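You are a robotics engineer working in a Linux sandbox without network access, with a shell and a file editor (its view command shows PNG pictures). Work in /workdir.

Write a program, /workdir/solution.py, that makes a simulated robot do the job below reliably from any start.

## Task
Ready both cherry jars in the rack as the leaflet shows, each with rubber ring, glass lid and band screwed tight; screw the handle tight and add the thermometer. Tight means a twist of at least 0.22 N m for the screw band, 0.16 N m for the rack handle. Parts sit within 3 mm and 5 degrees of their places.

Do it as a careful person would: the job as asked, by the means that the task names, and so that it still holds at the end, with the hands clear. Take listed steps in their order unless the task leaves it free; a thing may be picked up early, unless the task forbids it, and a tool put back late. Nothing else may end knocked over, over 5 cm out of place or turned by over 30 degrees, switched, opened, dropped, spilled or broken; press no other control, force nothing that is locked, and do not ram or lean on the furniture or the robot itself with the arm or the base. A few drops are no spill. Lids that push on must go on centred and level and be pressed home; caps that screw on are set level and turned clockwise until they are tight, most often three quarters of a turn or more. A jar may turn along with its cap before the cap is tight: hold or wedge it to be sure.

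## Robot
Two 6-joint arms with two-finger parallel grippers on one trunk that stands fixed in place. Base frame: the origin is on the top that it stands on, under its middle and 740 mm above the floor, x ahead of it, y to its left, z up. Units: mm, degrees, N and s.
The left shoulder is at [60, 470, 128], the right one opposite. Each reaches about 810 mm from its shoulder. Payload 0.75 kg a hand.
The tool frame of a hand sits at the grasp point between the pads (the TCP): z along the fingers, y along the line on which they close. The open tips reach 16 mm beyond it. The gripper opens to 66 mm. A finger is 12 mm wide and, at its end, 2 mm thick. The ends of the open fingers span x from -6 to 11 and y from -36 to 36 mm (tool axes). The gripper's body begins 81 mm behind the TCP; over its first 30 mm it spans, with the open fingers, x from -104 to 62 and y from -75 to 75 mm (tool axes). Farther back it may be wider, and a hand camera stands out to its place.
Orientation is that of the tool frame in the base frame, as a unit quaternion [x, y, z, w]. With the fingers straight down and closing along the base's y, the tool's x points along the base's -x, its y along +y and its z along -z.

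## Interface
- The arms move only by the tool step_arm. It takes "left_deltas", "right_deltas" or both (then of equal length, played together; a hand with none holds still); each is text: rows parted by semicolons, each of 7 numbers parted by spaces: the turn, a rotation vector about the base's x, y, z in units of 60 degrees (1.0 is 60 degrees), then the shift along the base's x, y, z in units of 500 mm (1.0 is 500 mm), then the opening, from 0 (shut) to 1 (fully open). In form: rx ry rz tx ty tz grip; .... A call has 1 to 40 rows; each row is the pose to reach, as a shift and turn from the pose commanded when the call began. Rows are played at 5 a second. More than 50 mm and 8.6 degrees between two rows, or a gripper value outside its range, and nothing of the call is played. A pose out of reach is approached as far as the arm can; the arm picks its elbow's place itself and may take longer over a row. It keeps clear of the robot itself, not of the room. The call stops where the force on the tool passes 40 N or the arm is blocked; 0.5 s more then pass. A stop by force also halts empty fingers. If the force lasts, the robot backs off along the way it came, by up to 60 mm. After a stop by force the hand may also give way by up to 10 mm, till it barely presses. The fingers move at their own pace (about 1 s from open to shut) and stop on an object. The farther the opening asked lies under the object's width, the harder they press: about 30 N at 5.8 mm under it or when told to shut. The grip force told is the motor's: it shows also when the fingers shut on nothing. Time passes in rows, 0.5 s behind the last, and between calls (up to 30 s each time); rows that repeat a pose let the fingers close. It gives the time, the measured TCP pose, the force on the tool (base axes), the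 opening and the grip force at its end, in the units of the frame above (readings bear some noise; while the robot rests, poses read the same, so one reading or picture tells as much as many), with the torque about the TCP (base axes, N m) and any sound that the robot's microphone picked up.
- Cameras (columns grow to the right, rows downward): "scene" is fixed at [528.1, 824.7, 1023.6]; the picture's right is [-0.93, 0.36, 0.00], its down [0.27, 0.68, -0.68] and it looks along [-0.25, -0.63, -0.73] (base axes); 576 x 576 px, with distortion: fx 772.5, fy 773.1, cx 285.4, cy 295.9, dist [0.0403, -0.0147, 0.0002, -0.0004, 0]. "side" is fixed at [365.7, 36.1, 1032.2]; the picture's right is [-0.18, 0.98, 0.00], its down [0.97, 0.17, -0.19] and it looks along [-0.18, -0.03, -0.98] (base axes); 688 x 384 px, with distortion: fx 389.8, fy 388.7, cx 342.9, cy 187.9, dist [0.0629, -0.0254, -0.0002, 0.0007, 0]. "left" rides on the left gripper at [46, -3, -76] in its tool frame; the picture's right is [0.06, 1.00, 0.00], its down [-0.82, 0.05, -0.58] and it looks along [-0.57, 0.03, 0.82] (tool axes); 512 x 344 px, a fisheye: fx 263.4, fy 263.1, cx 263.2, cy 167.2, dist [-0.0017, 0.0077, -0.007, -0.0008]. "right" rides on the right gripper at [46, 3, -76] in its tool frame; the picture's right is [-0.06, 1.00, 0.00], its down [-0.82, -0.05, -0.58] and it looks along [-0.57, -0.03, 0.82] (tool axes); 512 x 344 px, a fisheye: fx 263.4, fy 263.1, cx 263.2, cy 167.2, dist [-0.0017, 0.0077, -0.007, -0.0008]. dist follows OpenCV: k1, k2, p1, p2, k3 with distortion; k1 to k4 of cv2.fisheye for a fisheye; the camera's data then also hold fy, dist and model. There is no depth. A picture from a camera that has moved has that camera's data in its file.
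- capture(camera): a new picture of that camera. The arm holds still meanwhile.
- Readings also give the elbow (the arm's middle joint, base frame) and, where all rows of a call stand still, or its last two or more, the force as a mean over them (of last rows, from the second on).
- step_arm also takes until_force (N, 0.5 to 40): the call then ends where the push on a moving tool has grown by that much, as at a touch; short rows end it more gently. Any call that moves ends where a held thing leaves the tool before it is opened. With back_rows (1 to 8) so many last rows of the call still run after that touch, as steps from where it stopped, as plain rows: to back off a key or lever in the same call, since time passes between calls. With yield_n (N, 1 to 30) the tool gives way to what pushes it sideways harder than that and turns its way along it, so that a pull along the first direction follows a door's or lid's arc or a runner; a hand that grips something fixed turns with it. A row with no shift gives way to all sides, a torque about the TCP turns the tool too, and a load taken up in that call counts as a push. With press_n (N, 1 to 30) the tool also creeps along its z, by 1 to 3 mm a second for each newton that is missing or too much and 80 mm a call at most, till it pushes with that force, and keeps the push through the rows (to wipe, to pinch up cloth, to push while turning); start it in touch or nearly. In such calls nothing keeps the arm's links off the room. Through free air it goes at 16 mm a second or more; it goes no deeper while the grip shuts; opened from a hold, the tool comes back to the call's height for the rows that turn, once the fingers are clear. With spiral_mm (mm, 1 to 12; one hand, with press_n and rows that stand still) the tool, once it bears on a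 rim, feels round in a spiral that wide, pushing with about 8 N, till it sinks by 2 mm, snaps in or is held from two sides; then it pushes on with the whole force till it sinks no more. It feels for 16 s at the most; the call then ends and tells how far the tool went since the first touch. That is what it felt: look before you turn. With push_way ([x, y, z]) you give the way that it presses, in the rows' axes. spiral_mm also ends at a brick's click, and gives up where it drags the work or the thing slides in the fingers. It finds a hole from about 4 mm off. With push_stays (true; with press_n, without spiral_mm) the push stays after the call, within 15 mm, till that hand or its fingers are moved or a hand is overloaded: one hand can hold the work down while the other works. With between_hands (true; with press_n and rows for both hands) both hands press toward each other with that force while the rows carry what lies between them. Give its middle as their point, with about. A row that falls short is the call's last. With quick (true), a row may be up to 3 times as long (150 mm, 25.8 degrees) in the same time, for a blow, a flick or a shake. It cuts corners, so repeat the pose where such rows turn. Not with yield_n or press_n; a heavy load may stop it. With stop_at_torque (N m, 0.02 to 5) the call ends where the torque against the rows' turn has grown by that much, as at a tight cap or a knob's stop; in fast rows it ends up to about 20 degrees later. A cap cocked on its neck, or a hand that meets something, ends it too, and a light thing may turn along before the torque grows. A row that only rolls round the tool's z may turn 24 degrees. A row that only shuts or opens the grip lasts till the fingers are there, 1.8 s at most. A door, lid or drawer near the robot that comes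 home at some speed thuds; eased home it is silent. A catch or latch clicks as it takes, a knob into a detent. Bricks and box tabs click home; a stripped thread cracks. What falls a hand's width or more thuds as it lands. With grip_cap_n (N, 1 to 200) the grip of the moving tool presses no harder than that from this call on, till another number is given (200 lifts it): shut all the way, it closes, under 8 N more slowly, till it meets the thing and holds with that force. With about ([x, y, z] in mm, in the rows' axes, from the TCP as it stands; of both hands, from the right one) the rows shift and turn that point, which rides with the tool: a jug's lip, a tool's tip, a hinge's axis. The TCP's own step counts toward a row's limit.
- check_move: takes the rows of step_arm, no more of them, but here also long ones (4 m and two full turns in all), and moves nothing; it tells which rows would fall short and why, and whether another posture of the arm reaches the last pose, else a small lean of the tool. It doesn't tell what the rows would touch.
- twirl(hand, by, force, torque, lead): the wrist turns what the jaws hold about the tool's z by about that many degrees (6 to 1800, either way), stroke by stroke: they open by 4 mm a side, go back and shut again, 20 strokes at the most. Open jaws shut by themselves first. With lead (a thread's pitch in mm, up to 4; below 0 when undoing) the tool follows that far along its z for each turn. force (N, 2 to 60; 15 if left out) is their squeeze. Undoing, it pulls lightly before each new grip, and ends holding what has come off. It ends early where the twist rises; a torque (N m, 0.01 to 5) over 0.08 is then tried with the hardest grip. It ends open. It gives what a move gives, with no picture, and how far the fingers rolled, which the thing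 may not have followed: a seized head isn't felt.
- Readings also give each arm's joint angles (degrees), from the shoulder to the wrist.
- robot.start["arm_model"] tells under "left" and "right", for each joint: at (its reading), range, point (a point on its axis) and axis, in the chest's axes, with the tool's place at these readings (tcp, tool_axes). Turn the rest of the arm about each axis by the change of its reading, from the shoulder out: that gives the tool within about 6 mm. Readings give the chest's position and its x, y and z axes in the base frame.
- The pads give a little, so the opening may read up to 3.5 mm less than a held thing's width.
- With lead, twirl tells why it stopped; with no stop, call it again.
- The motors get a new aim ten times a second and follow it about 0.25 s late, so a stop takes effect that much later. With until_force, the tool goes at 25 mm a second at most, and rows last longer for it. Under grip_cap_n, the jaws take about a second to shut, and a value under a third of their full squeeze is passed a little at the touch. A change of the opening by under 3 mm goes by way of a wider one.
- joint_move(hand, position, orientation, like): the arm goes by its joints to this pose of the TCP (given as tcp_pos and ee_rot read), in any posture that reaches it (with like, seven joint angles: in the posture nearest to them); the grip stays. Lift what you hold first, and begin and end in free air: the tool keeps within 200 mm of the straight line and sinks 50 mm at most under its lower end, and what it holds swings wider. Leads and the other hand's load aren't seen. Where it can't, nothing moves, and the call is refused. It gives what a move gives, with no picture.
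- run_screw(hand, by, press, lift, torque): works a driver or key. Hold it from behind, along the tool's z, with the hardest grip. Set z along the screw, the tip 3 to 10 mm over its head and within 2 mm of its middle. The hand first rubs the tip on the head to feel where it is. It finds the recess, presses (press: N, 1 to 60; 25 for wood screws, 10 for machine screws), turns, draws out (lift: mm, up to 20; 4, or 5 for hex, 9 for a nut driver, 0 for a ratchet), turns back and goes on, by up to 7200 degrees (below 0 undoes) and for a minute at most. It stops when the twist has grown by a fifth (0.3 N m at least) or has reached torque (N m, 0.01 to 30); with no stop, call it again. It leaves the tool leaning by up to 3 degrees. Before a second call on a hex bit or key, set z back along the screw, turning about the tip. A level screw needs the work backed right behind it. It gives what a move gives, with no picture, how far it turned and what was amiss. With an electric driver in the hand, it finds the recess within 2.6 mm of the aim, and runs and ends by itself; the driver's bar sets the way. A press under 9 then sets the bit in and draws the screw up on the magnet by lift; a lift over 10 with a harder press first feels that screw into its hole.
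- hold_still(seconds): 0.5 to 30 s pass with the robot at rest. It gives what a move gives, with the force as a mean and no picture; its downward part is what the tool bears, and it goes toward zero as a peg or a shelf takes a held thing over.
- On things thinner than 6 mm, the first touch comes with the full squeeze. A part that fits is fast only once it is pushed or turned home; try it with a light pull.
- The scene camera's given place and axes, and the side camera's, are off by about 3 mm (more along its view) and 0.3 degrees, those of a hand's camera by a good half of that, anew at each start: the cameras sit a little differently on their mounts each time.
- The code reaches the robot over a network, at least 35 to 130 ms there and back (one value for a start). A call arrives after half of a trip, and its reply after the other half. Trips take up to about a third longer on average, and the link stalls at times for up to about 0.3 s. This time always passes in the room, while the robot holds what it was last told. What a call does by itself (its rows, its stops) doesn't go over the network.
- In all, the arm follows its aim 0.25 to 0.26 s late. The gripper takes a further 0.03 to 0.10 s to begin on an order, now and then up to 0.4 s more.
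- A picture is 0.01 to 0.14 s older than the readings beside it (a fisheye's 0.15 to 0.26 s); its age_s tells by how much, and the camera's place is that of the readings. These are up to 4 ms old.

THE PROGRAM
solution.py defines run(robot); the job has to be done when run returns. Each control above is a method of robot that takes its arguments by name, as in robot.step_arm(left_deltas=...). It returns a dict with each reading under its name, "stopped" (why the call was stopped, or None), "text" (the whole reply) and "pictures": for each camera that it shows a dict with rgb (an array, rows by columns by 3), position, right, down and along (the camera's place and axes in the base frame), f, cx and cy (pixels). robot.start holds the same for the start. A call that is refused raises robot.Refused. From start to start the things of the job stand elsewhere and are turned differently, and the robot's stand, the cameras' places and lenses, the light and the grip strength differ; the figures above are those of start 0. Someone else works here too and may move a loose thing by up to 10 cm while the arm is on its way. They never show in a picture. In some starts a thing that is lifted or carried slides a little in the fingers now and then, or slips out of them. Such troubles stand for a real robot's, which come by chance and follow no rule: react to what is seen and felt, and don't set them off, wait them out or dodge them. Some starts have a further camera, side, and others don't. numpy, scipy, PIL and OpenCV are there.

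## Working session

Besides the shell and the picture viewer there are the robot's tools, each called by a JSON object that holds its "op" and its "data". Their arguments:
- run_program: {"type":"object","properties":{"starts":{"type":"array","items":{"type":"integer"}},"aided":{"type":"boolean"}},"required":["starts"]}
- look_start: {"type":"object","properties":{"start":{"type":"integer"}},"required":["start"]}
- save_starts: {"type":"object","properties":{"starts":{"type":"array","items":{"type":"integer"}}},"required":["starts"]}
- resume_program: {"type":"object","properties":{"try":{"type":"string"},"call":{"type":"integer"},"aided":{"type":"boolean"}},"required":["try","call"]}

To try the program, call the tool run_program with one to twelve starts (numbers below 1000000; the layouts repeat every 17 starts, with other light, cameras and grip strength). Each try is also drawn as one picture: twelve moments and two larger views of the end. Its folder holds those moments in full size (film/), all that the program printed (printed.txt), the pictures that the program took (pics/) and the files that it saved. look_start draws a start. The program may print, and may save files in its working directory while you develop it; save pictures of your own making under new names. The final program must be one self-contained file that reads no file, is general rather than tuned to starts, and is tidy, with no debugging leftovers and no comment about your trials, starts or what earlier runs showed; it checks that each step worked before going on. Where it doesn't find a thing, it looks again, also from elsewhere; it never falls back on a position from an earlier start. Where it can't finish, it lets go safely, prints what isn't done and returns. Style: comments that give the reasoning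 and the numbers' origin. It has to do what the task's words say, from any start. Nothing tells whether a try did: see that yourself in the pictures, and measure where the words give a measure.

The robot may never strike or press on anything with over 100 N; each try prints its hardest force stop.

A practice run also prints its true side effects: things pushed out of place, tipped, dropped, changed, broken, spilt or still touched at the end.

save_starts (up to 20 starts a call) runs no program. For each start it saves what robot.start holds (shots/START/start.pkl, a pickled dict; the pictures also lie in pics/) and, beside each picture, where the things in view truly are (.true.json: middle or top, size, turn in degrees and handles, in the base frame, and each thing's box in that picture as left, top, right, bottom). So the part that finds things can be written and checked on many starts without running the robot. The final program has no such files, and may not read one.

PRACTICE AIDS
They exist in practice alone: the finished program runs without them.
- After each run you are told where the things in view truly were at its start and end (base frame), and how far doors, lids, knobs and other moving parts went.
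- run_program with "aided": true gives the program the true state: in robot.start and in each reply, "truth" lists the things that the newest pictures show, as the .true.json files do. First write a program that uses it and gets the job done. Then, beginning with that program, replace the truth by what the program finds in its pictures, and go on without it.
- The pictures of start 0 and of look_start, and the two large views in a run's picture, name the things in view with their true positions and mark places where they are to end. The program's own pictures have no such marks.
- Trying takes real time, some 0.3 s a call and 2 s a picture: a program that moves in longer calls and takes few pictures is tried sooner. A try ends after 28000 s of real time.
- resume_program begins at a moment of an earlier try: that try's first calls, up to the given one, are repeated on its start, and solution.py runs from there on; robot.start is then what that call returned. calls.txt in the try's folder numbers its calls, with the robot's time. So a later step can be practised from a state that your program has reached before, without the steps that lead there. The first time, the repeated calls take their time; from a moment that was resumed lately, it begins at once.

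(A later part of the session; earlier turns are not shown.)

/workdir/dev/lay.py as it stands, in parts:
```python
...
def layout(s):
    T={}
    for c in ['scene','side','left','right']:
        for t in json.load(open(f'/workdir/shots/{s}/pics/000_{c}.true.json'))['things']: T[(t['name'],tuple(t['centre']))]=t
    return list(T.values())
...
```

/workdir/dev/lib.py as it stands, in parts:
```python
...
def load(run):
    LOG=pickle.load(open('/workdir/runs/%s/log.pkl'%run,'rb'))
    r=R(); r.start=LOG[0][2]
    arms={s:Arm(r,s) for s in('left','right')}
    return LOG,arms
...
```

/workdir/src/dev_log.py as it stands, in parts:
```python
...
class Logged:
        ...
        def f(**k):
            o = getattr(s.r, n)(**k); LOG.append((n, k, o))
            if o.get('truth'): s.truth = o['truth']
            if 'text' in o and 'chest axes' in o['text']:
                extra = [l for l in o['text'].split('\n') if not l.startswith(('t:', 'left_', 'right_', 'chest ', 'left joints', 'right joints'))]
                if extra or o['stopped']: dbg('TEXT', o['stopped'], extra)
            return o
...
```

```bash
cd /workdir && cat src/c_view.py src/d_calib.py
```

```text
# ---------------------------------------------------------------- pictures

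# Colour mixes (R, G, B) in which a part stands out from the grey table and the wood.
CHANNELS = {"green": (-1, 1, 0), "orange": (1, -1.3, 0), "yellow": (0.5, 0.5, -1),
            "red": (1, -0.6, -0.4), "bright": (0.33, 0.34, 0.33)}


class View:
    """A picture of a hand camera, with the arm's state when it was taken."""

    def __init__(self, picture, arm):
        self.arm, self.q = arm, arm.q.copy()
        self.opening = arm.opening
        self.focal = np.array([picture["f"], picture["fy"]])
        self.centre = np.array([picture["cx"], picture["cy"]])
        self.dist = np.array(picture["dist"])[:4]
        self.shape = picture["rgb"].shape[:2]
        self.channels = {}
        self.place()
        # The table is grey: scaling by it takes out the light's colour and strength.
        rgb = picture["rgb"].astype(np.float32)
        top = rgb.max(2)
        grey = self.clear & (top > 60) & (top - rgb.min(2) < 0.2 * top)
        self.rgb = rgb * (150 / np.median(rgb[grey], axis=0) if grey.sum() > 500 else 1)

    def place(self):
        """Set the camera's pose from the arm's calibration, and mask the fingers."""
        self.p, self.axes = self.arm.camera(self.q)
        self.tcp, self.tool = self.arm.pose(self.q)
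        hidden = np.zeros(self.shape, np.uint8)
        # A finger's outline (tool frame; y from its pad outward), back to the picture's edge.
        outline = np.array([[19, 90, -24], [18, 20, -24], [9, 2, 15], [9, 0, 15], [-1, 0, 15],
                            [-14, 0, -60], [-14, 0, -110], [-14, 90, -110]], float)
        outline = np.vstack([np.linspace(a, b, 6) for a, b in zip(outline, outline[1:])])
        for side in (-1, 1):
            points = (outline + [0, self.opening / 2, 0]) * [1, side, 1]
            cv2.fillPoly(hidden, [np.int32(np.round(self.project(self.tcp + points @ self.tool.T)))], 1)
        self.clear = cv2.dilate(hidden, np.ones((7, 7), np.uint8)) == 0

    def stretch(self, angle):
        """The fisheye's image radius per unit of angle from its axis."""
        k, square = self.dist, angle * angle
        return 1 + square * (k[0] + square * (k[1] + square * (k[2] + square * k[3])))

    def project(self, points, pose=None):
        p, axes = pose or (self.p, self.axes)
        v = (points - p) @ axes
        radius = np.hypot(v[..., 0], v[..., 1]) + 1e-9
        angle = np.minimum(np.arctan2(radius, v[..., 2]), 1.5)
        return v[..., :2] * (angle * self.stretch(angle) / radius)[..., None] * self.focal + self.centre

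    def on_plane(self, pixels, z):
        """Where the rays of these pixels meet the level plane at height z."""
        xy = (pixels - self.centre) / self.focal
        radius = np.linalg.norm(xy, axis=-1) + 1e-9
        angle = radius
        for _ in range(5):
            angle = radius / self.stretch(angle)
        rays = np.concatenate([xy * (np.sin(angle) / radius)[..., None], np.cos(angle)[..., None]], -1) @ self.axes.T
        return self.p + rays * ((z - self.p[2]) / np.minimum(rays[..., 2], -1e-3))[..., None]

    def channel(self, name):
        if name not in self.channels:
            self.channels[name] = cv2.GaussianBlur(np.float32(self.rgb @ CHANNELS[name]), (0, 0), 0.8)
        return self.channels[name]

    def sample(self, name, pixels):
        return map_coordinates(self.channel(name), [pixels[..., 1], pixels[..., 0]], order=1, mode="nearest")

    def shows(self, pixels, fingers=False):
        """Which of these pixels lie in the picture, and beside the fingers unless those are meant."""
        height, width = self.shape
        u, v = np.round(pixels[..., 0]).astype(int), np.round(pixels[..., 1]).astype(int)
        inside = (u > 2) & (u < width - 3) & (v > 2) & (v < height - 3)
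        return inside if fingers else inside & self.clear[np.clip(v, 0, height - 1), np.clip(u, 0, width - 1)]

    def edges(self, name, pixels, normals, window, sign):
        """Steepest fall (sign 1), rise (-1) or either (0) of a channel within `window` pixels
        along each normal: its offset, and its slope per pixel (0 where there is none)."""
        steps = np.arange(-window - 0.5, window + 0.75, 0.5)
        profile = self.sample(name, pixels[:, None] + steps[:, None] * normals[:, None])
        slope = profile[:, :-2] - profile[:, 2:]
        slope = slope * sign if sign else abs(slope)
        k = np.clip(slope.argmax(1), 1, slope.shape[1] - 2)
        before, peak, after = (slope[np.arange(len(k)), k + i] for i in (-1, 0, 1))
        offset = steps[k + 1] + 0.25 * (before - after) / np.minimum(before - 2 * peak + after, -1e-6)
        real = (peak >= before) & (peak >= after)
        return np.where(real, offset, 0), np.where(real, peak, 0)

    def across(self, points, tangents):
        """Pixels of points on a line, and the line's normals in the picture."""
        pixels = self.project(points)
        along = unit(self.project(points + 0.1 * tangents) - pixels)
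        return pixels, np.stack([along[:, 1], -along[:, 0]], 1)

    def dark_spots(self):
        """Middles of the small, round, dark spots."""
        grey = self.channel("bright")
        around = cv2.morphologyEx(grey, cv2.MORPH_CLOSE, cv2.getStructuringElement(cv2.MORPH_ELLIPSE, (19, 19)))
        darkness = 1 - (grey + 4) / (around + 4)
        _, labels, stats, middles = cv2.connectedComponentsWithStats(np.uint8(darkness > 0.33))
        spots = []
        for label, (x, y, w, h, area) in enumerate(stats):
            corners = np.array([[x, y], [x + w, y + h], [x + w, y], [x, y + h]])
            if 4 <= area <= 260 and area > 0.58 * w * h and max(w, h) <= 2.3 * min(w, h) and self.shows(corners).all():
                box = np.s_[y - 2:y + h + 2, x - 2:x + w + 2]
                weight = np.clip(darkness[box] - 0.15, 0, None) * cv2.dilate(np.uint8(labels[box] == label), None)
                weight = np.minimum(weight, 0.8 * weight.max())
                spots.append([(weight * grid).sum() / weight.sum() for grid in np.mgrid[box][::-1]])
        return np.array(spots).reshape(-1, 2)


def solve_robustly(residuals, x, prior, spread, rounds=3):
    """Gauss-Newton with a Gaussian prior. Residuals come in standard deviations; large ones
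    count little (Cauchy weights). Gives the solution and its covariance."""
    for _ in range(rounds):
        r = residuals(x)
        jacobian = np.stack([(residuals(x + step) - r) / 1e-4 for step in np.diag(spread * 1e-4)], 1)
        weight = 1 / (1 + (r / 2) ** 2)
        normal = jacobian.T @ (jacobian * weight[:, None]) + np.eye(len(x))
        x = x - spread * np.linalg.solve(normal, jacobian.T @ (weight * r) + (x - prior) / spread)
    return x, np.linalg.inv(normal) * np.outer(spread, spread)


# ---------------------------------------------------------------- rack and calibration

# The rack's own frame: x along it, the origin under the stud.
RACK_FLOOR = 8.0
CUP_SPACING = 66.0
# Seven drain holes in each cup: one in the middle and six on a circle.
HOLES = np.array([[side * CUP_SPACING, 0, RACK_FLOOR] + radius * flat(k * 60 * DEG)
                  for side in (1, -1) for k, radius in enumerate([0] + [18.15] * 6)])


def on_rack(rack, points):
    """Points of the rack's frame in the base frame; rack is (x, y, bearing)."""
    return np.asarray(points, float) @ spin(UP * rack[2]).T + at_height(rack, 0)


def match_holes(view):
    """Find the rack by its holes, wherever it stands: (rack, holes' numbers, their pixels).
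    Which end is which is left open."""
    pixels = view.dark_spots()
    spots = view.on_plane(pixels, RACK_FLOOR)[:, :2] @ [1, 1j]
    model = HOLES[:, :2] @ [1, 1j]
    best, found = 6.5, None   # more than one cup's worth of holes
    # Try each pair of spots as the cups' middles; an uncalibrated camera misjudges size by 15 %.
    for i, j in zip(*np.nonzero(np.triu(abs(abs(spots[:, None] - spots) / (2 * CUP_SPACING) - 1) < 0.15))):
        scale = (spots[i] - spots[j]) / (2 * CUP_SPACING)
        middle = (spots[i] + spots[j]) / 2
        gaps = abs((middle + scale * model)[:, None] - spots)
        score = np.exp(-(gaps.min(1) / 3.5) ** 2).sum()
        if score > best:
            numbers = np.nonzero(gaps.min(1) < 4)[0]
            best = score
            found = np.array([middle.real, middle.imag, np.angle(scale)]), numbers, pixels[gaps.argmin(1)[numbers]]
    return found


def finger_lines():
    """Points and tangents (tool frame) on three edges of each fully open finger."""
    half = FULL_OPEN / 2
    lines = [((-2, half, 10), (-8.6, half, -28), 16), ((6.5, half, 15), (1.5, half, 15), 5),
             ((9.7, half + 3.8, 11), (15.4, half + 16.7, -17.8), 16)]
    points = [np.linspace(a, b, n) * [1, side, 1] for a, b, n in lines for side in (1, -1)]
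    return np.vstack(points), np.vstack([np.tile(unit(p[-1] - p[0]), (len(p), 1)) for p in points])


def fit_mount(arm, views):
    """How the camera is shifted on its mount, from the outline of the open fingers."""
    points, tangents = finger_lines()
    for window in (12, 6, 3, 2):
        seen = []
        for view in views:
            view.place()
            world = view.tcp + points @ view.tool.T
            pixels, normals = view.across(world, tangents @ view.tool.T)
            offset, slope = view.edges("bright", pixels, normals, window, 0)
            keep = slope > 12
            seen.append((view, world[keep], (pixels + offset[:, None] * normals)[keep], normals[keep]))
        now = arm.errors[9:12].copy()

        def residuals(shift):
            return np.hstack([((view.project(world - view.tool @ (shift - now)) - pixels) * normals).sum(1)
                              for view, world, pixels, normals in seen]) / (0.2 * window)

        arm.errors[9:12] = solve_robustly(residuals, now, np.zeros(3), ERROR_SPREAD[9:12])[0]
    return arm.errors[9:12].copy()


def calibrate(arms, mounts, sightings, rack):
    """Fit the arms' errors and the rack's place to all sightings of its holes.
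    Gives the rack and the mean pixel error of each sighting."""
    prior = np.r_[np.hstack([np.r_[np.zeros(9), mounts.get(arm, np.zeros(3)), np.zeros(3)] for arm in arms]), rack]
    spread = np.r_[np.tile(np.r_[ERROR_SPREAD[:9], [0.4] * 3, ERROR_SPREAD[12:]], len(arms)), 50, 50, 0.3]
    known = {}

    def misses(x):
        holes = on_rack(x[-3:], HOLES)
        result = []
        for view, numbers, pixels in sightings:
            errors = x[15 * arms.index(view.arm):][:15]
            key = (id(view), errors.tobytes())
            if key not in known:
                known[key] = view.arm.camera(view.q, errors)
            result.append(view.project(holes[numbers], known[key]) - pixels)
        return result

    x = np.r_[np.hstack([arm.errors for arm in arms]), rack]
    for noise in (10, 2, 0.4):
        x = solve_robustly(lambda y: np.vstack(misses(y)).ravel() / noise, x, prior, spread, 2)[0]
    for k, arm in enumerate(arms):
        arm.errors = x[15 * k:15 * k + 15]
    return x[-3:], [np.linalg.norm(m, axis=1).mean() for m in misses(x)]
```

```bash
cd /workdir && cat src/e_parts.py src/dev_log.py src/x1.py
```

```text
# ---------------------------------------------------------------- parts

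# A cylindrical wall of a part, between two heights over its foot. Going outward across its
# outline, the colour channel falls (sign 1) or rises (-1) by at least `step` a pixel.
Wall = namedtuple("Wall", "radius low high bore channel sign step")
# face, tint: on this circle (radius, height) the colour's (R, G, B, 1) times tint is positive.
# rest: height of the foot where the part waits. pinch: the point of the pads (tool frame) that
# takes the part at the height `waist`, where it is `width` wide; squeeze: with so many newtons.
Kind = namedtuple("Kind", "name radius height walls face tint rest pinch waist width squeeze")

REDDISH = (1, -1.7, 0, 0)
# The glass is too faint to measure, but the juice shows sharply through the neck's bore.
JAR = Kind("jar", 29, 106, [Wall(14.9, 91.5, 106, True, "bright", -1, 12)],
           (4, 98), REDDISH, 0, (3.5, 0, 8), 91, 46.6, 200)
RING = Kind("rubber ring", 23.7, 3, [Wall(23.8, 0.3, 2.7, False, "orange", 1, 8), Wall(18.1, 0.3, 2.7, True, "orange", -1, 8)],
            (21, 2), REDDISH, 17, (4, 0, 12.5), 1.5, 47, 12)
LID = Kind("glass lid", 23.5, 12.5, [Wall(23.5, 11, 11, False, "green", 1, 1.5)],
           (15, 12), (-1.05, 1, 0, 0), 0, (4, 0, 12), 7, 46.8, 20)
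# The band's sides mirror the table, so only its flat top is used. What is screwed on is
# gripped on the wrist's axis (x = 0), so that it turns on the spot.
BAND = Kind("screw band", 26.7, 28.3, [Wall(26.3, 27.8, 27.8, False, "yellow", 1, 6), Wall(17.4, 28, 28, True, "yellow", -1, 6)],
            (21.5, 28), (0, 0.8, -1, 0), 0, (0.5, 0, 5), 19, 53.4, 200)
HANDLE = Kind("rack handle", 15.5, 163, [Wall(15.45, 141, 161, False, "bright", -1, 8)],
              (8, 160), (-1, -1, -1, 270), 6, (0.5, 0, 4), 151, 31, 200)
THERMOMETER = Kind("thermometer", 7.7, 152, [Wall(7.7, 132, 151, False, "red", 1, 8)],
                   (3, 150), REDDISH, 6, (3.5, 0, 6), 142, 15.4, 20)

ROUND = np.array([flat(angle) for angle in np.arange(48) * 7.5 * DEG])


class Part:
    """A part's place: its foot and axis, and how much of its outline the pictures bore out."""

    def __init__(self, kind, foot, axis=UP, support=0.0):
        self.kind, self.foot, self.axis, self.support = kind, np.array(foot, float), axis, support

    def at(self, height):
        return self.foot + height * self.axis

    @property
    def top(self):
        return self.at(self.kind.height)

    @property
    def tilt(self):
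        return angle_between(self.axis, UP)


def outline(part, view, walls):
    """For each wall, the points (part's frame) on the two rims that bound it in this view."""
    eye = (view.p - part.foot) @ swing(UP, part.axis)
    for wall in walls:
        points = []
        for height, other in {(wall.high, wall.low), (wall.low, wall.high)}:
            rim = ROUND * wall.radius + height * UP
            if height == other:
                points.append(rim)
            elif wall.bore:   # the line of sight has to pass through the other rim as well
                beyond = eye + (rim - eye) * (other - eye[2]) / (height - eye[2])
                points.append(rim[np.hypot(beyond[:, 0], beyond[:, 1]) < wall.radius - 0.07 * abs(other - height)])
            else:             # the upper rim where the wall faces away, else the lower one
                points.append(rim[(((eye - rim) * ROUND).sum(1) > 0) == (height < other)])
        yield wall, np.vstack(points)


def measure(guess, views, shift=(4, 4, 1.5), tilt=0.01 * DEG, walls=None, windows=(9, 4, 2, 2)):
    """Fit a part's outline to the edges in these views. `shift` (mm, at its top) and `tilt`
    tell how far the guess may be off; `windows` how many pixels to search, round by round."""
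    kind = guess.kind
    spread = np.r_[shift, tilt, tilt]

    def moved(x):
        axis = spin(np.r_[x[3:], 0]) @ guess.axis
        return Part(kind, guess.top + x[:3] - kind.height * axis, axis)

    def placed(part, points):
        return part.foot + points @ swing(UP, part.axis).T

    x = np.zeros(5)
    for window in windows:
        part, seen, expected = moved(x), [], 0
        for view in views:
            found = []
            for wall, points in outline(part, view, walls or kind.walls):
                world = placed(part, points)
                pixels, normals = view.across(world, np.cross(world - part.foot, part.axis) / wall.radius)
                keep = view.shows(pixels)
                offset, slope = view.edges(wall.channel, pixels, normals, window, wall.sign)
                expected += keep.sum()
                keep &= slope > wall.step
                found.append((points[keep], (pixels + offset[:, None] * normals)[keep], normals[keep]))
            seen.append((view, *(np.vstack(column) for column in zip(*found))))

        def misses(y):
            there = moved(y)
            return np.hstack([((view.project(placed(there, points)) - pixels) * normals).sum(1)
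                              for view, points, pixels, normals in seen])

        # Neighbouring edge points share their errors, hence the generous half pixel.
        x = solve_robustly(lambda y: misses(y) / (0.25 * window), x, np.zeros(5), spread, 2)[0]
    part = moved(x)
    # An outline that is mostly hidden proves little: ask for a third of a full circle.
    part.support = (abs(misses(x)) < 1).sum() / max(expected, 16 * len(views))
    return part


def has_colour(part, view):
    pixels = view.project(part.at(part.kind.face[1]) + part.kind.face[0] * ROUND @ swing(UP, part.axis).T)
    u, v = np.round(pixels[view.shows(pixels)]).astype(int).T
    return len(u) > 8 and np.median(view.rgb[v, u] @ part.kind.tint[:3]) + part.kind.tint[3] > 0


def spot(view, kind, area, rest=None):
    """The parts of this kind that the view shows in `area`, the clearest first."""
    found = [measure(guess, [view], windows=(4, 2, 2))
             for guess in scan(view, kind, kind.rest if rest is None else rest, area) if has_colour(guess, view)]
    return sorted((part for part in found if part.support > 0.6), key=lambda part: -part.support)


def across_ribs(view, ring):
    """Bearing at right angles to the two ribs that show through a waiting ring."""
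    x, y = np.meshgrid(*[np.arange(-15.0, 15.5, 0.5)] * 2)
    gy, gx = np.gradient(view.sample("bright", view.project(ring.foot + np.dstack([x, y, np.full(x.shape, -1.0)]))))
    return np.angle((((gx + 1j * gy) ** 2)[np.hypot(x, y) < 14]).sum()) / 2


def scan(view, kind, rest, area):
    """Places in `area` (x0, y0, x1, y1) where the view shows something like the outline of a
    part whose foot is at height `rest`: a Hough transform on the planes of its rims."""
    pitch = 1.5
    grid = np.stack(np.meshgrid(np.arange(area[0], area[2], pitch), np.arange(area[1], area[3], pitch)), -1)
    score = np.zeros(grid.shape[:2], np.float32)
    for wall in kind.walls:
        reach = int(wall.radius / pitch) + 4
        dx, dy = np.meshgrid(*[np.arange(-reach, reach + 1) * pitch] * 2)
        distance = np.hypot(dx, dy) + 1e-6
        circle = np.exp(-((distance - wall.radius) / 2) ** 2)
        for height in {wall.low, wall.high}:
            pixels = view.project(np.dstack([grid, np.full(grid.shape[:2], rest + height)]))
            plan = cv2.remap(view.channel(wall.channel), np.float32(pixels), None, cv2.INTER_LINEAR)
            gy, gx = np.gradient(plan)
            weight = -wall.sign * view.shows(pixels) / (np.hypot(gx, gy) + wall.step)
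            for gradient, way in ((gx, dx), (gy, dy)):
                score += cv2.filter2D(np.float32(gradient * weight), -1, np.float32(circle * way / distance / circle.sum()),
                                      borderType=cv2.BORDER_CONSTANT) / len(kind.walls)
    peaks = np.argwhere((score > 0.2) & (score == cv2.dilate(score, np.ones((15, 15), np.uint8))))
    peaks = sorted(peaks, key=lambda peak: -score[tuple(peak)])[:12]
    return [Part(kind, at_height(grid[tuple(peak)], rest)) for peak in peaks]

# ---------------------------------------------------------------- DEV ONLY
import pickle, sys, os, time, traceback
np.set_printoptions(precision=2, suppress=True, linewidth=200)
LOG = []
_F = open('dev.txt', 'w') if os.path.basename(os.getcwd()) != 'workdir' else sys.stdout
def dbg(*a):
    print(len(LOG) - 1, *a, file=_F, flush=True)
class Logged:
    def __init__(s, r):
        s.r = r; s.start = r.start; s.Refused = r.Refused; LOG.append(('start', {}, r.start)); s.truth = r.start.get('truth')
    def __getattr__(s, n):
        def f(**k):
            o = getattr(s.r, n)(**k); LOG.append((n, k, o))
            if o.get('truth'): s.truth = o['truth']
            if 'text' in o and 'chest axes' in o['text']:
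                extra = [l for l in o['text'].split('\n') if not l.startswith(('t:', 'left_', 'right_', 'chest ', 'left joints', 'right joints'))]
                if extra or o['stopped']: dbg('TEXT', o['stopped'], extra)
            return o
        return f
STATE = {}
def dump():
    pickle.dump(LOG, open('log.pkl', 'wb')); pickle.dump(STATE, open('state.pkl', 'wb'))

def travel(arm, p, axes, top):
    p0, a0 = arm.pose()
    if p0[2] < top - 5: arm.go(at_height(p0, top), a0)
    q0, q1 = arm.q, arm.joints_for(at_height(p, max(top, p[2])), axes)
    n = int(max(abs(q1 - q0) / (np.array([4, 4, 5, 7, 7, 7]) * DEG))) + 1
    arm.run(np.linspace(q0, q1, n + 1)[1:])
    if p[2] < top: arm.go(p, axes)

def aim(arm, target, heading, lean, height, tilt=17*DEG):
    axes = pointing(heading, lean)
    cam = target + height * (UP - np.tan(tilt + lean) * flat(heading))
    return cam - axes @ arm.mount, axes

def run(robot):
    robot = Logged(robot)
    try:
        arms = [Arm(robot, 'left'), Arm(robot, 'right')]
        T = robot.truth
        for arm in arms: travel(arm, np.array([270, 380 * arm.sign, 260.]), pointing(-arm.sign * 30 * DEG), 250)
        sightings, mounts, rack = [], {}, None
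        for arm in arms:
            views = []
            plan = [(0, 5, 320, 25), (-50, 0, 250, 17), (-75, 10, 215, 12), (-25, 15, 200, 17), (0, -5, 240, 20), (25, 15, 200, 17), (75, 10, 215, 12), (50, 0, 250, 17), (15, 5, 300, 38), (-10, 0, 300, 45)]
            for turn, lean, height, tilt in plan:
                target = np.array([170, 0, 0.]) if rack is None else at_height(rack, 0)
                p, axes = aim(arm, target, bearing(target - arm.shoulder) + turn * DEG, lean * DEG, height, tilt * DEG)
                if not arm.reaches(p, axes) or p[0] < 110: dbg('skip', turn, p); continue
                travel(arm, p, axes, 130 if abs(p[1] - target[1]) < 90 and abs(arm.pose()[0][1] - target[1]) < 90 else 215)
                view = arm.look(); views.append(view)
                if arm not in mounts: mounts[arm] = fit_mount(arm, views)
                m = match_holes(view)
                dbg(arm.side, p, m and (m[0], len(m[1])))
                if m:
                    r, numbers, pixels = m
                    if rack is None: rack = r
                    if abs(wrap(r[2] - rack[2])) > np.pi / 2: numbers = np.array([7, 11, 12, 13, 8, 9, 10, 0, 4, 5, 6, 1, 2, 3])[numbers]
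                    sightings.append((view, numbers, pixels))
            mounts[arm] = fit_mount(arm, views)
            rack, res = calibrate(arms, mounts, sightings, rack)
            dbg('mount', mounts[arm], 'rack', rack[:2], rack[2] / DEG, np.array(res))
            travel(arm, np.array([270, 380 * arm.sign, 260.]), pointing(-arm.sign * 30 * DEG), 250)
        for arm in arms:
            dbg(arm.errors[:9] / DEG, arm.errors[9:12], arm.errors[12:] / DEG); STATE[arm.side] = arm.errors
        STATE['rack'] = rack
        for arm in arms:
            for x, y in [(170, 310), (170, 210), (170, 110), (60, 250), (280, 250)]:
                travel(arm, np.array([x, y * arm.sign, 245.]), pointing(-arm.sign * 90 * DEG, -15 * DEG), 245); arm.look()
            for t in T:
                c = np.array(t['centre']); top = t['foot_top_z'][1]
                if t['name'] in ('boiler rack', 'ring board', 'handle holder', 'leaflet') or c[1] * arm.sign < 0: continue
                h = bearing(c - arm.shoulder)
                if t['name'] == 'screw band': continue
                for dz, dh, lean, fwd in [(85, 0, 0, 0), (40, 0, 0, 0), (26, 0, 0, 0)] + ([(40, 40, 20, 0), (50, 0, 0, -40)] if top > 100 else []):
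                    if apart(c, [0, 0]) < 150 and dh: continue
                    axes = pointing(h + dh * DEG, lean * DEG); p = at_height(c, top + dz) + flat(h) * fwd
                    if top < 100 and min([apart(c, u['centre']) for u in T if u['foot_top_z'][1] > 100] + [apart(c, [0, 0])]) < 150 and dz < 80: continue
                    if dz == 85: travel(arm, p, axes, 230)
                    else: arm.go(p, axes)
                    errs = []
                    for _ in range(8):
                        now, a = arm.pose(); errs.append(np.round(now - p, 1).tolist())
                        if arm.settle(p, axes, tries=1): break
                    dbg(t['name'], dz, errs); arm.look()
            travel(arm, np.array([270, 380 * arm.sign, 260.]), pointing(-arm.sign * 30 * DEG), 250)
    except Exception:
        traceback.print_exc()
    finally:
        dump()
```

```bash
cd /workdir && cat src/x3.py src/x2b.py dev/lib.py dev/fake.py dev/sh.py dev/tv.py dev/lay.py dev/plot.py; python3 dev/lay.py | head -60
```

```text
def travel(arm, p, axes, top):
    p0, a0 = arm.pose()
    if p0[2] < top - 5: arm.go(at_height(p0, top), a0)
    q0, q1 = arm.q, arm.joints_for(at_height(p, max(top, p[2])), axes)
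    n = int(max(abs(q1 - q0) / (np.array([4, 4, 5, 7, 7, 7]) * DEG))) + 1
    arm.run(np.linspace(q0, q1, n + 1)[1:])
    if p[2] < top: arm.go(p, axes)
def shot(arm, note=''):
    arm.call([(np.zeros(3), np.zeros(3))] * 3); arm.look(); dbg('shot', note, arm.pose()[0], arm.opening)
def see(arm, target, heading, lean, dist, tilt=25*DEG):
    axes = pointing(heading, lean)
    cam = target - dist * (np.sin(tilt + lean) * flat(heading) - np.cos(tilt + lean) * UP)
    return cam - axes @ arm.mount, axes
def run(robot):
    robot = Logged(robot)
    try:
        L, R = arms = [Arm(robot, 'left'), Arm(robot, 'right')]
        E, rack = pickle.load(open('/workdir/dev/cal2.pkl', 'rb'))
        for a in arms: a.errors = E[a.side]
        for arm in arms: travel(arm, np.array([270, 380 * arm.sign, 260.]), pointing(-arm.sign * 30 * DEG), 250)
        # rack close-ups
        stud = on_rack(rack, [0, 0, 20]); tube = on_rack(rack, [0, -42, 35]); cup = on_rack(rack, [66, 0, 20])
        for t, h, lean, d in [(stud, -75, 0, 150), (stud, -75, 10, 135), (stud, -115, 30, 140), (stud, -100, 40, 150), (tube, -75, 0, 125), (tube, -100, 35, 135), (cup, -75, 0, 135), (cup, -85, 35, 150)]:
            p, axes = see(L, t, h * DEG, lean * DEG, d + 18); travel(L, p, axes, 130); shot(L, 'rack')
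        jar = np.array([181, -301, 97.])
        travel(R, np.array([380, -520, 300.]), pointing(0 * DEG), 250)
        for h, lean, d in [(-81, 55, 135), (-81, 62, 135)]:
            p, axes = see(L, jar, h * DEG, lean * DEG, d); travel(L, p, axes, 170); shot(L, 'jar')
        travel(L, np.array([270, 380, 260.]), pointing(-30 * DEG), 170)
        travel(R, np.array([270, -380, 260.]), pointing(30 * DEG), 250)
        for name, c, z, h in [('lid', (343, 183), 19, -45), ('band', (242, 204), 24, -85), ('therm', (61, 310), 160, -18), ('handle', (37, 234), 168, -18)]:
            c = np.array([*c, z], float); axes = pointing(h * DEG)
            p = c - axes @ [4, 0, 0]
            travel(L, p + 45 * UP, axes, 240); L.settle(p + 45 * UP, axes, 2, tries=2); shot(L, name)
            L.go(p, axes, 8); L.settle(p, axes, 1.5, tries=3); shot(L, name)
            L.grip(0, grip_cap_n=20); L.grip(0); shot(L, name + ' gripped')
            here, ax0 = L.pose(); L.go(here + 60 * UP, ax0, 8); shot(L, name + ' lifted')
            show = np.array([250, 30, 300.]); long = z > 100
            travel(L, show, pointing(-70 * DEG, (35 if long else 45) * DEG), 300); shot(L, 'show')
            pt = L.pose()[0] + L.pose()[1] @ [4, 0, 150 if long else 8]
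            for lean, d in [(70, 160), (45 if long else 55, 160)]:
                p2, a2 = see(R, pt, 80 * DEG, lean * DEG, d); travel(R, p2, a2, p2[2]); shot(R, 'underside')
            travel(R, np.array([270, -380, 260.]), pointing(30 * DEG), 250)
            dbg([(t['name'], t['centre'], t['tilt']) for t in robot.truth if apart(t['centre'], pt) < 120 and t['centre'][2] > 150])
            travel(L, here + 45 * UP, ax0, 240); L.settle(here + 45 * UP, ax0, 0.8); L.go(here + UP, ax0, 4); L.grip(66); L.go(here + 40 * UP, ax0); shot(L, 'back')
    except Exception:
        traceback.print_exc()
    finally:
        dump()

def travel(arm, p, axes, top):
    p0, a0 = arm.pose()
    q0, q1 = arm.q, arm.joints_for(at_height(p, max(top, p[2])), axes)
    n = int(max(abs(q1 - q0) / (np.array([4, 4, 5, 7, 7, 7]) * DEG))) + 1
    arm.run(np.linspace(q0, q1, n + 1)[1:])
    if p[2] < top: arm.go(p, axes)

def run(robot):
    robot = Logged(robot)
    try:
        arms = [Arm(robot, 'left'), Arm(robot, 'right')]
        travel(arms[1], np.array([270, -380, 260.]), pointing(30 * DEG), 250)
        arm = arms[0]
        for p, h in [(np.array([190, 0, 150.]), -75), (np.array([230, 260, 200.]), -20), (np.array([200, 100, 160.]), -70)]:
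            travel(arm, p, pointing(h * DEG), 240)
            Z = np.zeros(3); r = flat(bearing(p - arm.shoulder)); t = np.cross(UP, r)
            STATE.setdefault('marks', []).append((len(LOG), r))
            for v, seq in [(-1.5 * UP, [1] * 22), (Z, [1] * 8), (0.5 * r, [1] * 12 + [-1] * 24 + [1] * 12), (0.4 * t, [1] * 7 + [-1] * 14 + [1] * 7), (-1.5 * UP, [1] * 10)]:
                for k in seq: arm.call([(Z, k * v)] * 2)
    except Exception:
        traceback.print_exc()
    finally:
        dump()
import sys, pickle, glob, os, numpy as np
sys.path.insert(0,'/workdir/dev')
for f in sorted(glob.glob('/workdir/src/[a-w]_*.py')):
    if 'dev_' not in f: exec(compile(open(f).read(),f,'exec'))
np.set_printoptions(precision=2, suppress=True, linewidth=220)
def dbg(*a): pass
class R: pass
def load(run):
    LOG=pickle.load(open('/workdir/runs/%s/log.pkl'%run,'rb'))
    r=R(); r.start=LOG[0][2]
    arms={s:Arm(r,s) for s in('left','right')}
    return LOG,arms
def views_of(LOG,arms,want=None):
    out={}; truth=LOG[0][2].get('truth')
    for i,(n,k,o) in enumerate(LOG):
        if 'left_tcp_pos' in o:
            for a in arms.values(): a.read(o)
        truth=o.get('truth') or truth
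        if n=='capture' and k['camera'] in arms and (want is None or want(i)):
            v=View(o['pictures'][k['camera']],arms[k['camera']]); v.raw=o['pictures'][k['camera']]['rgb']; v.truth=truth; v.i=i; out[i]=v
    return out
def big(v,box,scale,curves=(),pts=()):
    x0,y0,x1,y1=[int(b) for b in box]
    M=np.array([[scale,0,-(x0)*scale],[0,scale,-(y0)*scale]],float)
    im=cv2.warpAffine(np.ascontiguousarray(v.raw[...,::-1]),M,(int((x1-x0)*scale),int((y1-y0)*scale)),flags=cv2.INTER_CUBIC)
    C=[(0,255,0),(255,255,0),(0,255,255),(255,0,255),(255,128,0),(0,128,255),(255,255,255)]
    for c,col in zip(curves,C*5):
        for p in (v.project(c)-[x0,y0])*scale: cv2.circle(im,(int(round(p[0])),int(round(p[1]))),1,col,-1)
    for p in pts: cv2.circle(im,tuple(int(round(t)) for t in (p-[x0,y0])*scale),2,(0,0,255),-1)
    cv2.putText(im,str(v.i),(2,12),0,.45,(0,255,255))
    return im
def around(v,p,half,size=480,curves=(),pts=()):
    c=v.project(np.array(p,float)); return cv2.resize(big(v,(c[0]-half,c[1]-half,c[0]+half,c[1]+half),size/2/half,curves,pts),(size,size))
def circ(c,r,z=None,n=60):
    t=np.linspace(0,2*np.pi,n,endpoint=False); c=np.array([c[0],c[1],c[2] if z is None else z],float)
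    return c+r*np.stack([np.cos(t),np.sin(t),0*t],1)
def sheet(ims,ncols,name):
    while len(ims)%ncols: ims.append(np.zeros_like(ims[0]))
    cv2.imwrite('/workdir/v/'+name,np.vstack([np.hstack(ims[i:i+ncols]) for i in range(0,len(ims),ncols)]))
FLIP=np.array([7, 11, 12, 13, 8, 9, 10, 0, 4, 5, 6, 1, 2, 3])
# dry run: ideal arm, start pictures only; catches coding errors and row limits
import sys,pickle,json,numpy as np
sys.path.insert(0,'/workdir'); sys.path.insert(0,'/workdir/dev')
import solution as S
from lay import layout
from scipy.spatial.transform import Rotation as Rot
class Fake:
    class Refused(Exception): pass
    def __init__(s,n):
        s.start=pickle.load(open(f'shots/{n}/start.pkl','rb')); s.start['truth']=layout(n); s.st={k:v for k,v in s.start.items() if k not in('pictures','text')}; s.arm={h:S.Arm(s,h) for h in('left','right')}; s.n=0; s.rows=0
    def step_arm(s,**k):
        s.n+=1
        for h,a in s.arm.items():
            if h+'_deltas' not in k: continue
            p0,R0=a.pose(); pp,RR=p0,R0; rows=k[h+'_deltas'].split(';'); assert len(rows)<=40; s.rows+=len(rows)
            for r in rows:
                v=np.array(r.split(),float); p=p0+v[3:6]*500; R=S.spin(v[:3]*60*S.DEG)@R0
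                assert np.linalg.norm(p-pp)<50 and np.linalg.norm(S.turn_of(R@RR.T))<8.6*S.DEG; pp,RR=p,R
                qc=a.joints_for(p,R,a.q); a.q=qc; a.qr=np.clip(getattr(a,'qr',qc),qc-S.PLAY,qc+S.PLAY)
            pr,Rr=a.pose(a.qr); q=np.insert(a.qr,2,0)/S.DEG
            s.st.update({h+'_tcp_pos':pr,h+'_ee_rot':Rot.from_matrix(Rr).as_quat(),h+'_joint angles':q,h+'_opening':v[6]*66})
        return dict(s.st)
    def capture(s,camera): return dict(pictures=s.start['pictures'],stopped=None)
if __name__=='__main__':
    S.dump=lambda:None
    f=Fake(int(sys.argv[1])); S.run(f); print(f.n,f.rows)
# sh.py run out ncols scale idx[:x0,y0,x1,y1] ...
import sys,pickle,cv2,numpy as np
LOG=pickle.load(open('/workdir/runs/%s/log.pkl'%sys.argv[1],'rb')); nc=int(sys.argv[3]); sc=float(sys.argv[4]); ims=[]
items=[]
for a in sys.argv[5:]:
    i,_,box=a.partition(':')
    if '-' in i:
        lo,hi=map(int,i.split('-')); items+=[(j,box) for j in range(lo,min(hi+1,len(LOG))) if LOG[j][0]=='capture']
    else: items.append((int(i),box))
for i,box in items:
    n,k,o=LOG[i]; im=o['pictures'][k['camera']]['rgb'][...,::-1]
    if box: x0,y0,x1,y1=map(int,box.split(',')); im=im[y0:y1,x0:x1]
    im=cv2.resize(np.ascontiguousarray(im),None,fx=sc,fy=sc,interpolation=cv2.INTER_CUBIC if sc>=1 else cv2.INTER_AREA); cv2.putText(im,'%d %s'%(i,k['camera'][0]),(2,14),0,.5,(0,255,255)); ims.append(im)
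h=max(i.shape[0] for i in ims); w=max(i.shape[1] for i in ims); ims=[cv2.copyMakeBorder(i,0,h-i.shape[0],0,w-i.shape[1],0) for i in ims]
while len(ims)%nc: ims.append(np.zeros_like(ims[0]))
cv2.imwrite('/workdir/v/'+sys.argv[2],np.vstack([np.hstack(ims[i:i+nc]) for i in range(0,len(ims),nc)]))
from lib import *
import time
KINDS={'open jar of cherries':JAR,'rubber ring':RING,'glass lid':LID,'screw band':BAND,'rack handle':HANDLE,'bottling thermometer':THERMOMETER}
def get(run,s,want=None):
    LOG,arms=load(run); E,rk=pickle.load(open('/workdir/dev/cal%d.pkl'%s,'rb'))
    for k in arms: arms[k].errors=E[k]
    return LOG,arms,views_of(LOG,arms,want)
def drawn(v,part,half=None,size=300,walls=None):
    cs=[part.foot+p@swing(UP,part.axis).T for w,p in outline(part,v,walls or part.kind.walls)]
    c=part.at(part.kind.walls[0].high); half=half or 263*1.6*part.kind.radius/np.linalg.norm(c-v.p)+6
    im=around(v,c,half,size,cs); cv2.putText(im,'%.2f'%part.support,(2,26),0,.45,(0,255,255)); return im
if __name__=='__main__':
    for s in (2,9):
        LOG,arms,V=get('005_start%d'%s,s,lambda i:i>46)
        T=[t for t in LOG[0][2]['truth'] if t['name'] in KINDS]
        for i,v in V.items():
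            if v.tcp[2]<240 or abs(v.tcp[2]-245)>6 or abs(v.tool[2,2])>.99: continue
            t0=time.time(); line=[]
            for name,k in KINDS.items():
                area=(v.p[0]-230,v.p[1]-230,v.p[0]+230,v.p[1]+230)
                for m in spot(v,k,area):
                    d,t=min(((apart(m.foot,t['centre']),t) for t in T if t['name']==name),key=lambda e:e[0])
                    line.append('%s%s %.2f d%.0f'%('' if d<15 else '!!',k.name[-4:],m.support,d)+(' rib %.0f/%.0f'%(across_ribs(v,m)/DEG%180,t['yaw']%180) if k is RING else ''))
            print(s,i,v.arm.side,v.tcp[:2],'%.1fs'%(time.time()-t0),' | '.join(line))
import json,numpy as np
def layout(s):
    T={}
    for c in ['scene','side','left','right']:
        for t in json.load(open(f'/workdir/shots/{s}/pics/000_{c}.true.json'))['things']: T[(t['name'],tuple(t['centre']))]=t
    return list(T.values())
if __name__=='__main__':
  for s in range(17):
    T=layout(s); r=[t for t in T if t['name']=='boiler rack'][0]; u=np.array([np.cos(np.radians(r['yaw'])),np.sin(np.radians(r['yaw']))])
    if u[1]<0: u=-u
    cl,cr=r['centre'][:2]+66*u,r['centre'][:2]-66*u; SL,SR=np.array([60,470]),np.array([60,-470]); d=lambda p,S:np.linalg.norm(np.array(p[:2])-S)
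    def lean(D,z):
        for a in range(0,50):
            if np.hypot(D-200*np.sin(np.radians(a)),z+200*np.cos(np.radians(a))-128)<596: return a
    o=lambda n:[(int(d(t['centre'],SL)),int(d(t['centre'],SR))) for t in T if t['name'].endswith(n)]
    print(s,'Lcup: L %d R %d (lean %s) | Rcup: L %d (lean %s) R %d | mid L %d R %d'%(d(cl,SL),d(cl,SR),lean(d(cl,SR),150),d(cr,SL),lean(d(cr,SL),150),d(cr,SR),d(r['centre'],SL),d(r['centre'],SR)),'jars',o('cherries'),'bands',o('band'),'hd',o('handle'))
import numpy as np, cv2
COL=[(200,80,0),(0,0,220),(0,150,0),(150,0,150),(0,140,220),(80,80,80)]
def panel(series,w=1400,h=170,title='',lines=True):
    im=np.full((h,w,3),255,np.uint8)
    ss=[(np.arange(len(s)),np.array(s)) if not isinstance(s,tuple) else (np.array(s[0]),np.array(s[1])) for s in series]
    X=np.hstack([s[0] for s in ss]);Y=np.hstack([s[1] for s in ss]); x0,x1,y0,y1=X.min(),X.max()+1e-9,np.nanmin(Y),np.nanmax(Y)+1e-9
    f=lambda x,y:(int(45+(x-x0)/(x1-x0)*(w-55)),int(h-14-(y-y0)/(y1-y0)*(h-24)))
    for y in np.linspace(y0,y1,5): cv2.line(im,f(x0,y),f(x1,y),(225,225,225)); cv2.putText(im,'%.3g'%y,(0,f(x0,y)[1]+4),0,.36,(0,0,0))
    for x in np.linspace(x0,x1,6)[:-1]: cv2.putText(im,'%.3g'%x,(f(x,y0)[0],h-1),0,.36,(0,0,0))
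    if y0<0<y1: cv2.line(im,f(x0,0),f(x1,0),(150,150,150))
    for (x,y),c in zip(ss,COL*3):
        P=[f(a,b) for a,b in zip(x,y) if np.isfinite(b)]
        for p in P: cv2.circle(im,p,2,c,-1)
        if lines: cv2.polylines(im,[np.int32(P)],False,c,1,cv2.LINE_AA)
    cv2.putText(im,title,(55,12),0,.45,(0,0,0)); return im
0 Lcup: L 382 R 577 (lean 7) | Rcup: L 504 (lean 0) R 445 | mid L 442 R 511 jars [(616, 334), (749, 215)] bands [(302, 697), (198, 760)] hd [(237, 703)]
1 Lcup: L 445 R 555 (lean 1) | Rcup: L 534 (lean 0) R 428 | mid L 487 R 491 jars [(644, 296), (767, 214)] bands [(316, 657), (200, 758)] hd [(362, 581)]
2 Lcup: L 440 R 532 (lean 0) | Rcup: L 568 (lean 5) R 406 | mid L 504 R 469 jars [(683, 258), (780, 207)] bands [(307, 656), (322, 698)] hd [(237, 704)]
3 Lcup: L 448 R 525 (lean 0) | Rcup: L 574 (lean 7) R 397 | mid L 511 R 460 jars [(680, 260), (684, 275)] bands [(329, 646), (202, 800)] hd [(338, 602)]
4 Lcup: L 452 R 546 (lean 0) | Rcup: L 564 (lean 4) R 415 | mid L 507 R 480 jars [(687, 275), (646, 295)] bands [(307, 653), (221, 744)] hd [(338, 608)]
5 Lcup: L 409 R 544 (lean 0) | Rcup: L 541 (lean 0) R 428 | mid L 475 R 485 jars [(300, 673), (248, 797)] bands [(657, 290), (742, 204)] hd [(708, 307)]
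6 Lcup: L 405 R 550 (lean 0) | Rcup: L 529 (lean 0) R 418 | mid L 467 R 484 jars [(646, 301), (809, 152)] bands [(305, 668), (268, 771)] hd [(262, 680)]
7 Lcup: L 481 R 478 (lean 0) | Rcup: L 608 (lean 16) R 347 | mid L 544 R 413 jars [(672, 271), (731, 222)] bands [(382, 588), (280, 675)] hd [(287, 653)]
8 Lcup: L 412 R 558 (lean 2) | Rcup: L 536 (lean 0) R 427 | mid L 473 R 493 jars [(647, 293), (744, 236)] bands [(297, 667), (256, 773)] hd [(284, 657)]
9 Lcup: L 426 R 535 (lean 0) | Rcup: L 558 (lean 2) R 412 | mid L 492 R 473 jars [(340, 674), (257, 696)] bands [(680, 302), (760, 223)] hd [(686, 361)]
10 Lcup: L 453 R 500 (lean 0) | Rcup: L 584 (lean 9) R 383 | mid L 519 R 440 jars [(378, 631), (266, 714)] bands [(686, 269), (771, 186)] hd [(729, 306)]
11 Lcup: L 375 R 592 (lean 11) | Rcup: L 502 (lean 0) R 463 | mid L 438 R 527 jars [(610, 330), (723, 230)] bands [(257, 705), (157, 784)] hd [(334, 613)]
12 Lcup: L 415 R 538 (lean 0) | Rcup: L 544 (lean 0) R 432 | mid L 479 R 483 jars [(319, 669), (234, 781)] bands [(649, 295), (773, 175)] hd [(683, 308)]
13 Lcup: L 333 R 660 (lean 30) | Rcup: L 436 (lean 0) R 528 | mid L 382 R 594 jars [(537, 414), (656, 316)] bands [(213, 762), (163, 857)] hd [(281, 659)]
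14 Lcup: L 441 R 569 (lean 5) | Rcup: L 528 (lean 0) R 440 | mid L 482 R 505 jars [(668, 276), (779, 164)] bands [(300, 659), (217, 742)] hd [(326, 614)]
15 Lcup: L 481 R 505 (lean 0) | Rcup: L 579 (lean 8) R 377 | mid L 528 R 441 jars [(702, 247), (721, 232)] bands [(356, 614), (238, 707)] hd [(286, 657)]
16 Lcup: L 366 R 585 (lean 9) | Rcup: L 497 (lean 0) R 456 | mid L 431 R 520 jars [(597, 343), (738, 202)] bands [(275, 683), (149, 792)] hd [(296, 653)]
```

View /workdir/start0/pics/000_scene.png

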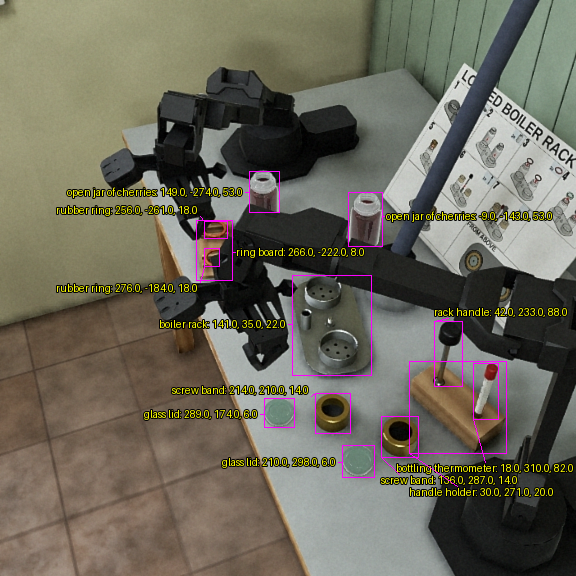

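```bash
cd /workdir && python3 - <<'E'
import sys; sys.path.insert(0,'dev')
from lay import layout
import numpy as np, cv2
ab={'boiler rack':'K','open jar of cherries':'J','rubber ring':'R','glass lid':'L','screw band':'B','rack handle':'H','bottling thermometer':'T','ring board':'rb','handle holder':'hh','leaflet':'lf'}
ims=[]
for s in range(17):
    T=layout(s)
    if s in (0,9): print([ (t['name'],t['centre'],t['size'],t['yaw'],t['foot_top_z']) for t in T if t['name'] in('boiler rack','ring board','handle holder','leaflet')])
    im=np.full((300,470,3),255,np.uint8); f=lambda p:(int(235-p[1]*.42),int(220-p[0]*.42))
    for t in T:
        a=ab[t['name']]; c=np.array(t['centre'][:2],float)
        if a in 'K rb hh lf'.split():
            u=np.array([np.cos(np.radians(t['yaw'])),np.sin(np.radians(t['yaw']))]); v=np.array([-u[1],u[0]])
            P=[f(c+i*u*t['size'][0]/2+j*v*t['size'][1]/2) for i,j in((1,1),(1,-1),(-1,-1),(-1,1))]; cv2.polylines(im,[np.int32(P)],True,(120,120,120))
        else:
            cv2.circle(im,f(c),int(t['size'][0]/2*.42),(0,0,200) if a in 'JHT' else (0,140,0)); cv2.putText(im,a,(f(c)[0]-4,f(c)[1]+4),0,.35,(0,0,0))
    cv2.circle(im,f((0,0)),int(45*.42),(200,0,0))
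    for y in(-470,470): cv2.circle(im,f((60,y)),26,(0,0,0))
    cv2.putText(im,str(s),(3,14),0,.5,(0,0,0)); cv2.rectangle(im,(0,0),(469,299),(0,0,0)); ims.append(im)
ims.append(ims[0]*0)
cv2.imwrite('v/lay.png',np.vstack([np.hstack(ims[i:i+3]) for i in range(0,18,3)]))
E
python3 - <<'E'
import pickle
s=pickle.load(open('/workdir/shots/0/start.pkl','rb')); print(s['arm_model']['left'])
E
```

```text
[('boiler rack', [141.0, 35.0, 22.0], [216.0, 112.0, 44.0], 78.0, [0.0, 44.0]), ('ring board', [266.0, -222.0, 8.0], [150.0, 68.0, 16.0], 76.0, [0.0, 16.0]), ('handle holder', [30.0, 271.0, 20.0], [140.0, 60.0, 40.0], 107.0, [0.0, 40.0])]
[('boiler rack', [171.0, -10.0, 22.0], [216.0, 112.0, 44.0], -82.0, [0.0, 44.0]), ('leaflet', [478.0, 100.0, 133.0], [420.0, 193.0, 265.0], -86.0, [0.0, 265.0]), ('handle holder', [285.0, -220.0, 20.0], [140.0, 60.0, 40.0], -78.0, [0.0, 40.0]), ('ring board', [29.0, 208.0, 8.0], [150.0, 68.0, 16.0], -74.0, [0.0, 16.0])]
{'at': [39.71, 4.02, 0.0, 80.18, -0.11, 96.47, 39.62], 'range': [[-175.0, 175.0], [-104.0, 70.0], [0.0, 0.0], [2.0, 178.0], [-175.0, 175.0], [-105.0, 126.0], [-175.0, 175.0]], 'point': [[60.0, 470.0, -48.0], [60.0, 470.0, 0.0], [60.0, 470.0, 0.0], [121.9, 418.6, 295.1], [275.0, 291.5, 315.3], [351.5, 227.9, 325.4], [350.7, 228.9, 220.7]], 'axis': [[0.0, 0.0, -1.0], [0.6389, 0.7693, 0.0], [0.0, 0.0, 0.0], [0.6389, 0.7693, 0.0], [-0.7654, 0.6356, -0.101], [0.6387, 0.7694, 0.002], [0.0078, -0.0091, 0.9999]], 'slides': [False, False, False, False, False, False, False], 'tcp': [350.0, 229.7, 125.7], 'tool_axes': [[-1.0, 0.0006, 0.007], [0.0007, 1.0, 0.0091], [-0.007, 0.0091, -0.9999]]}
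```

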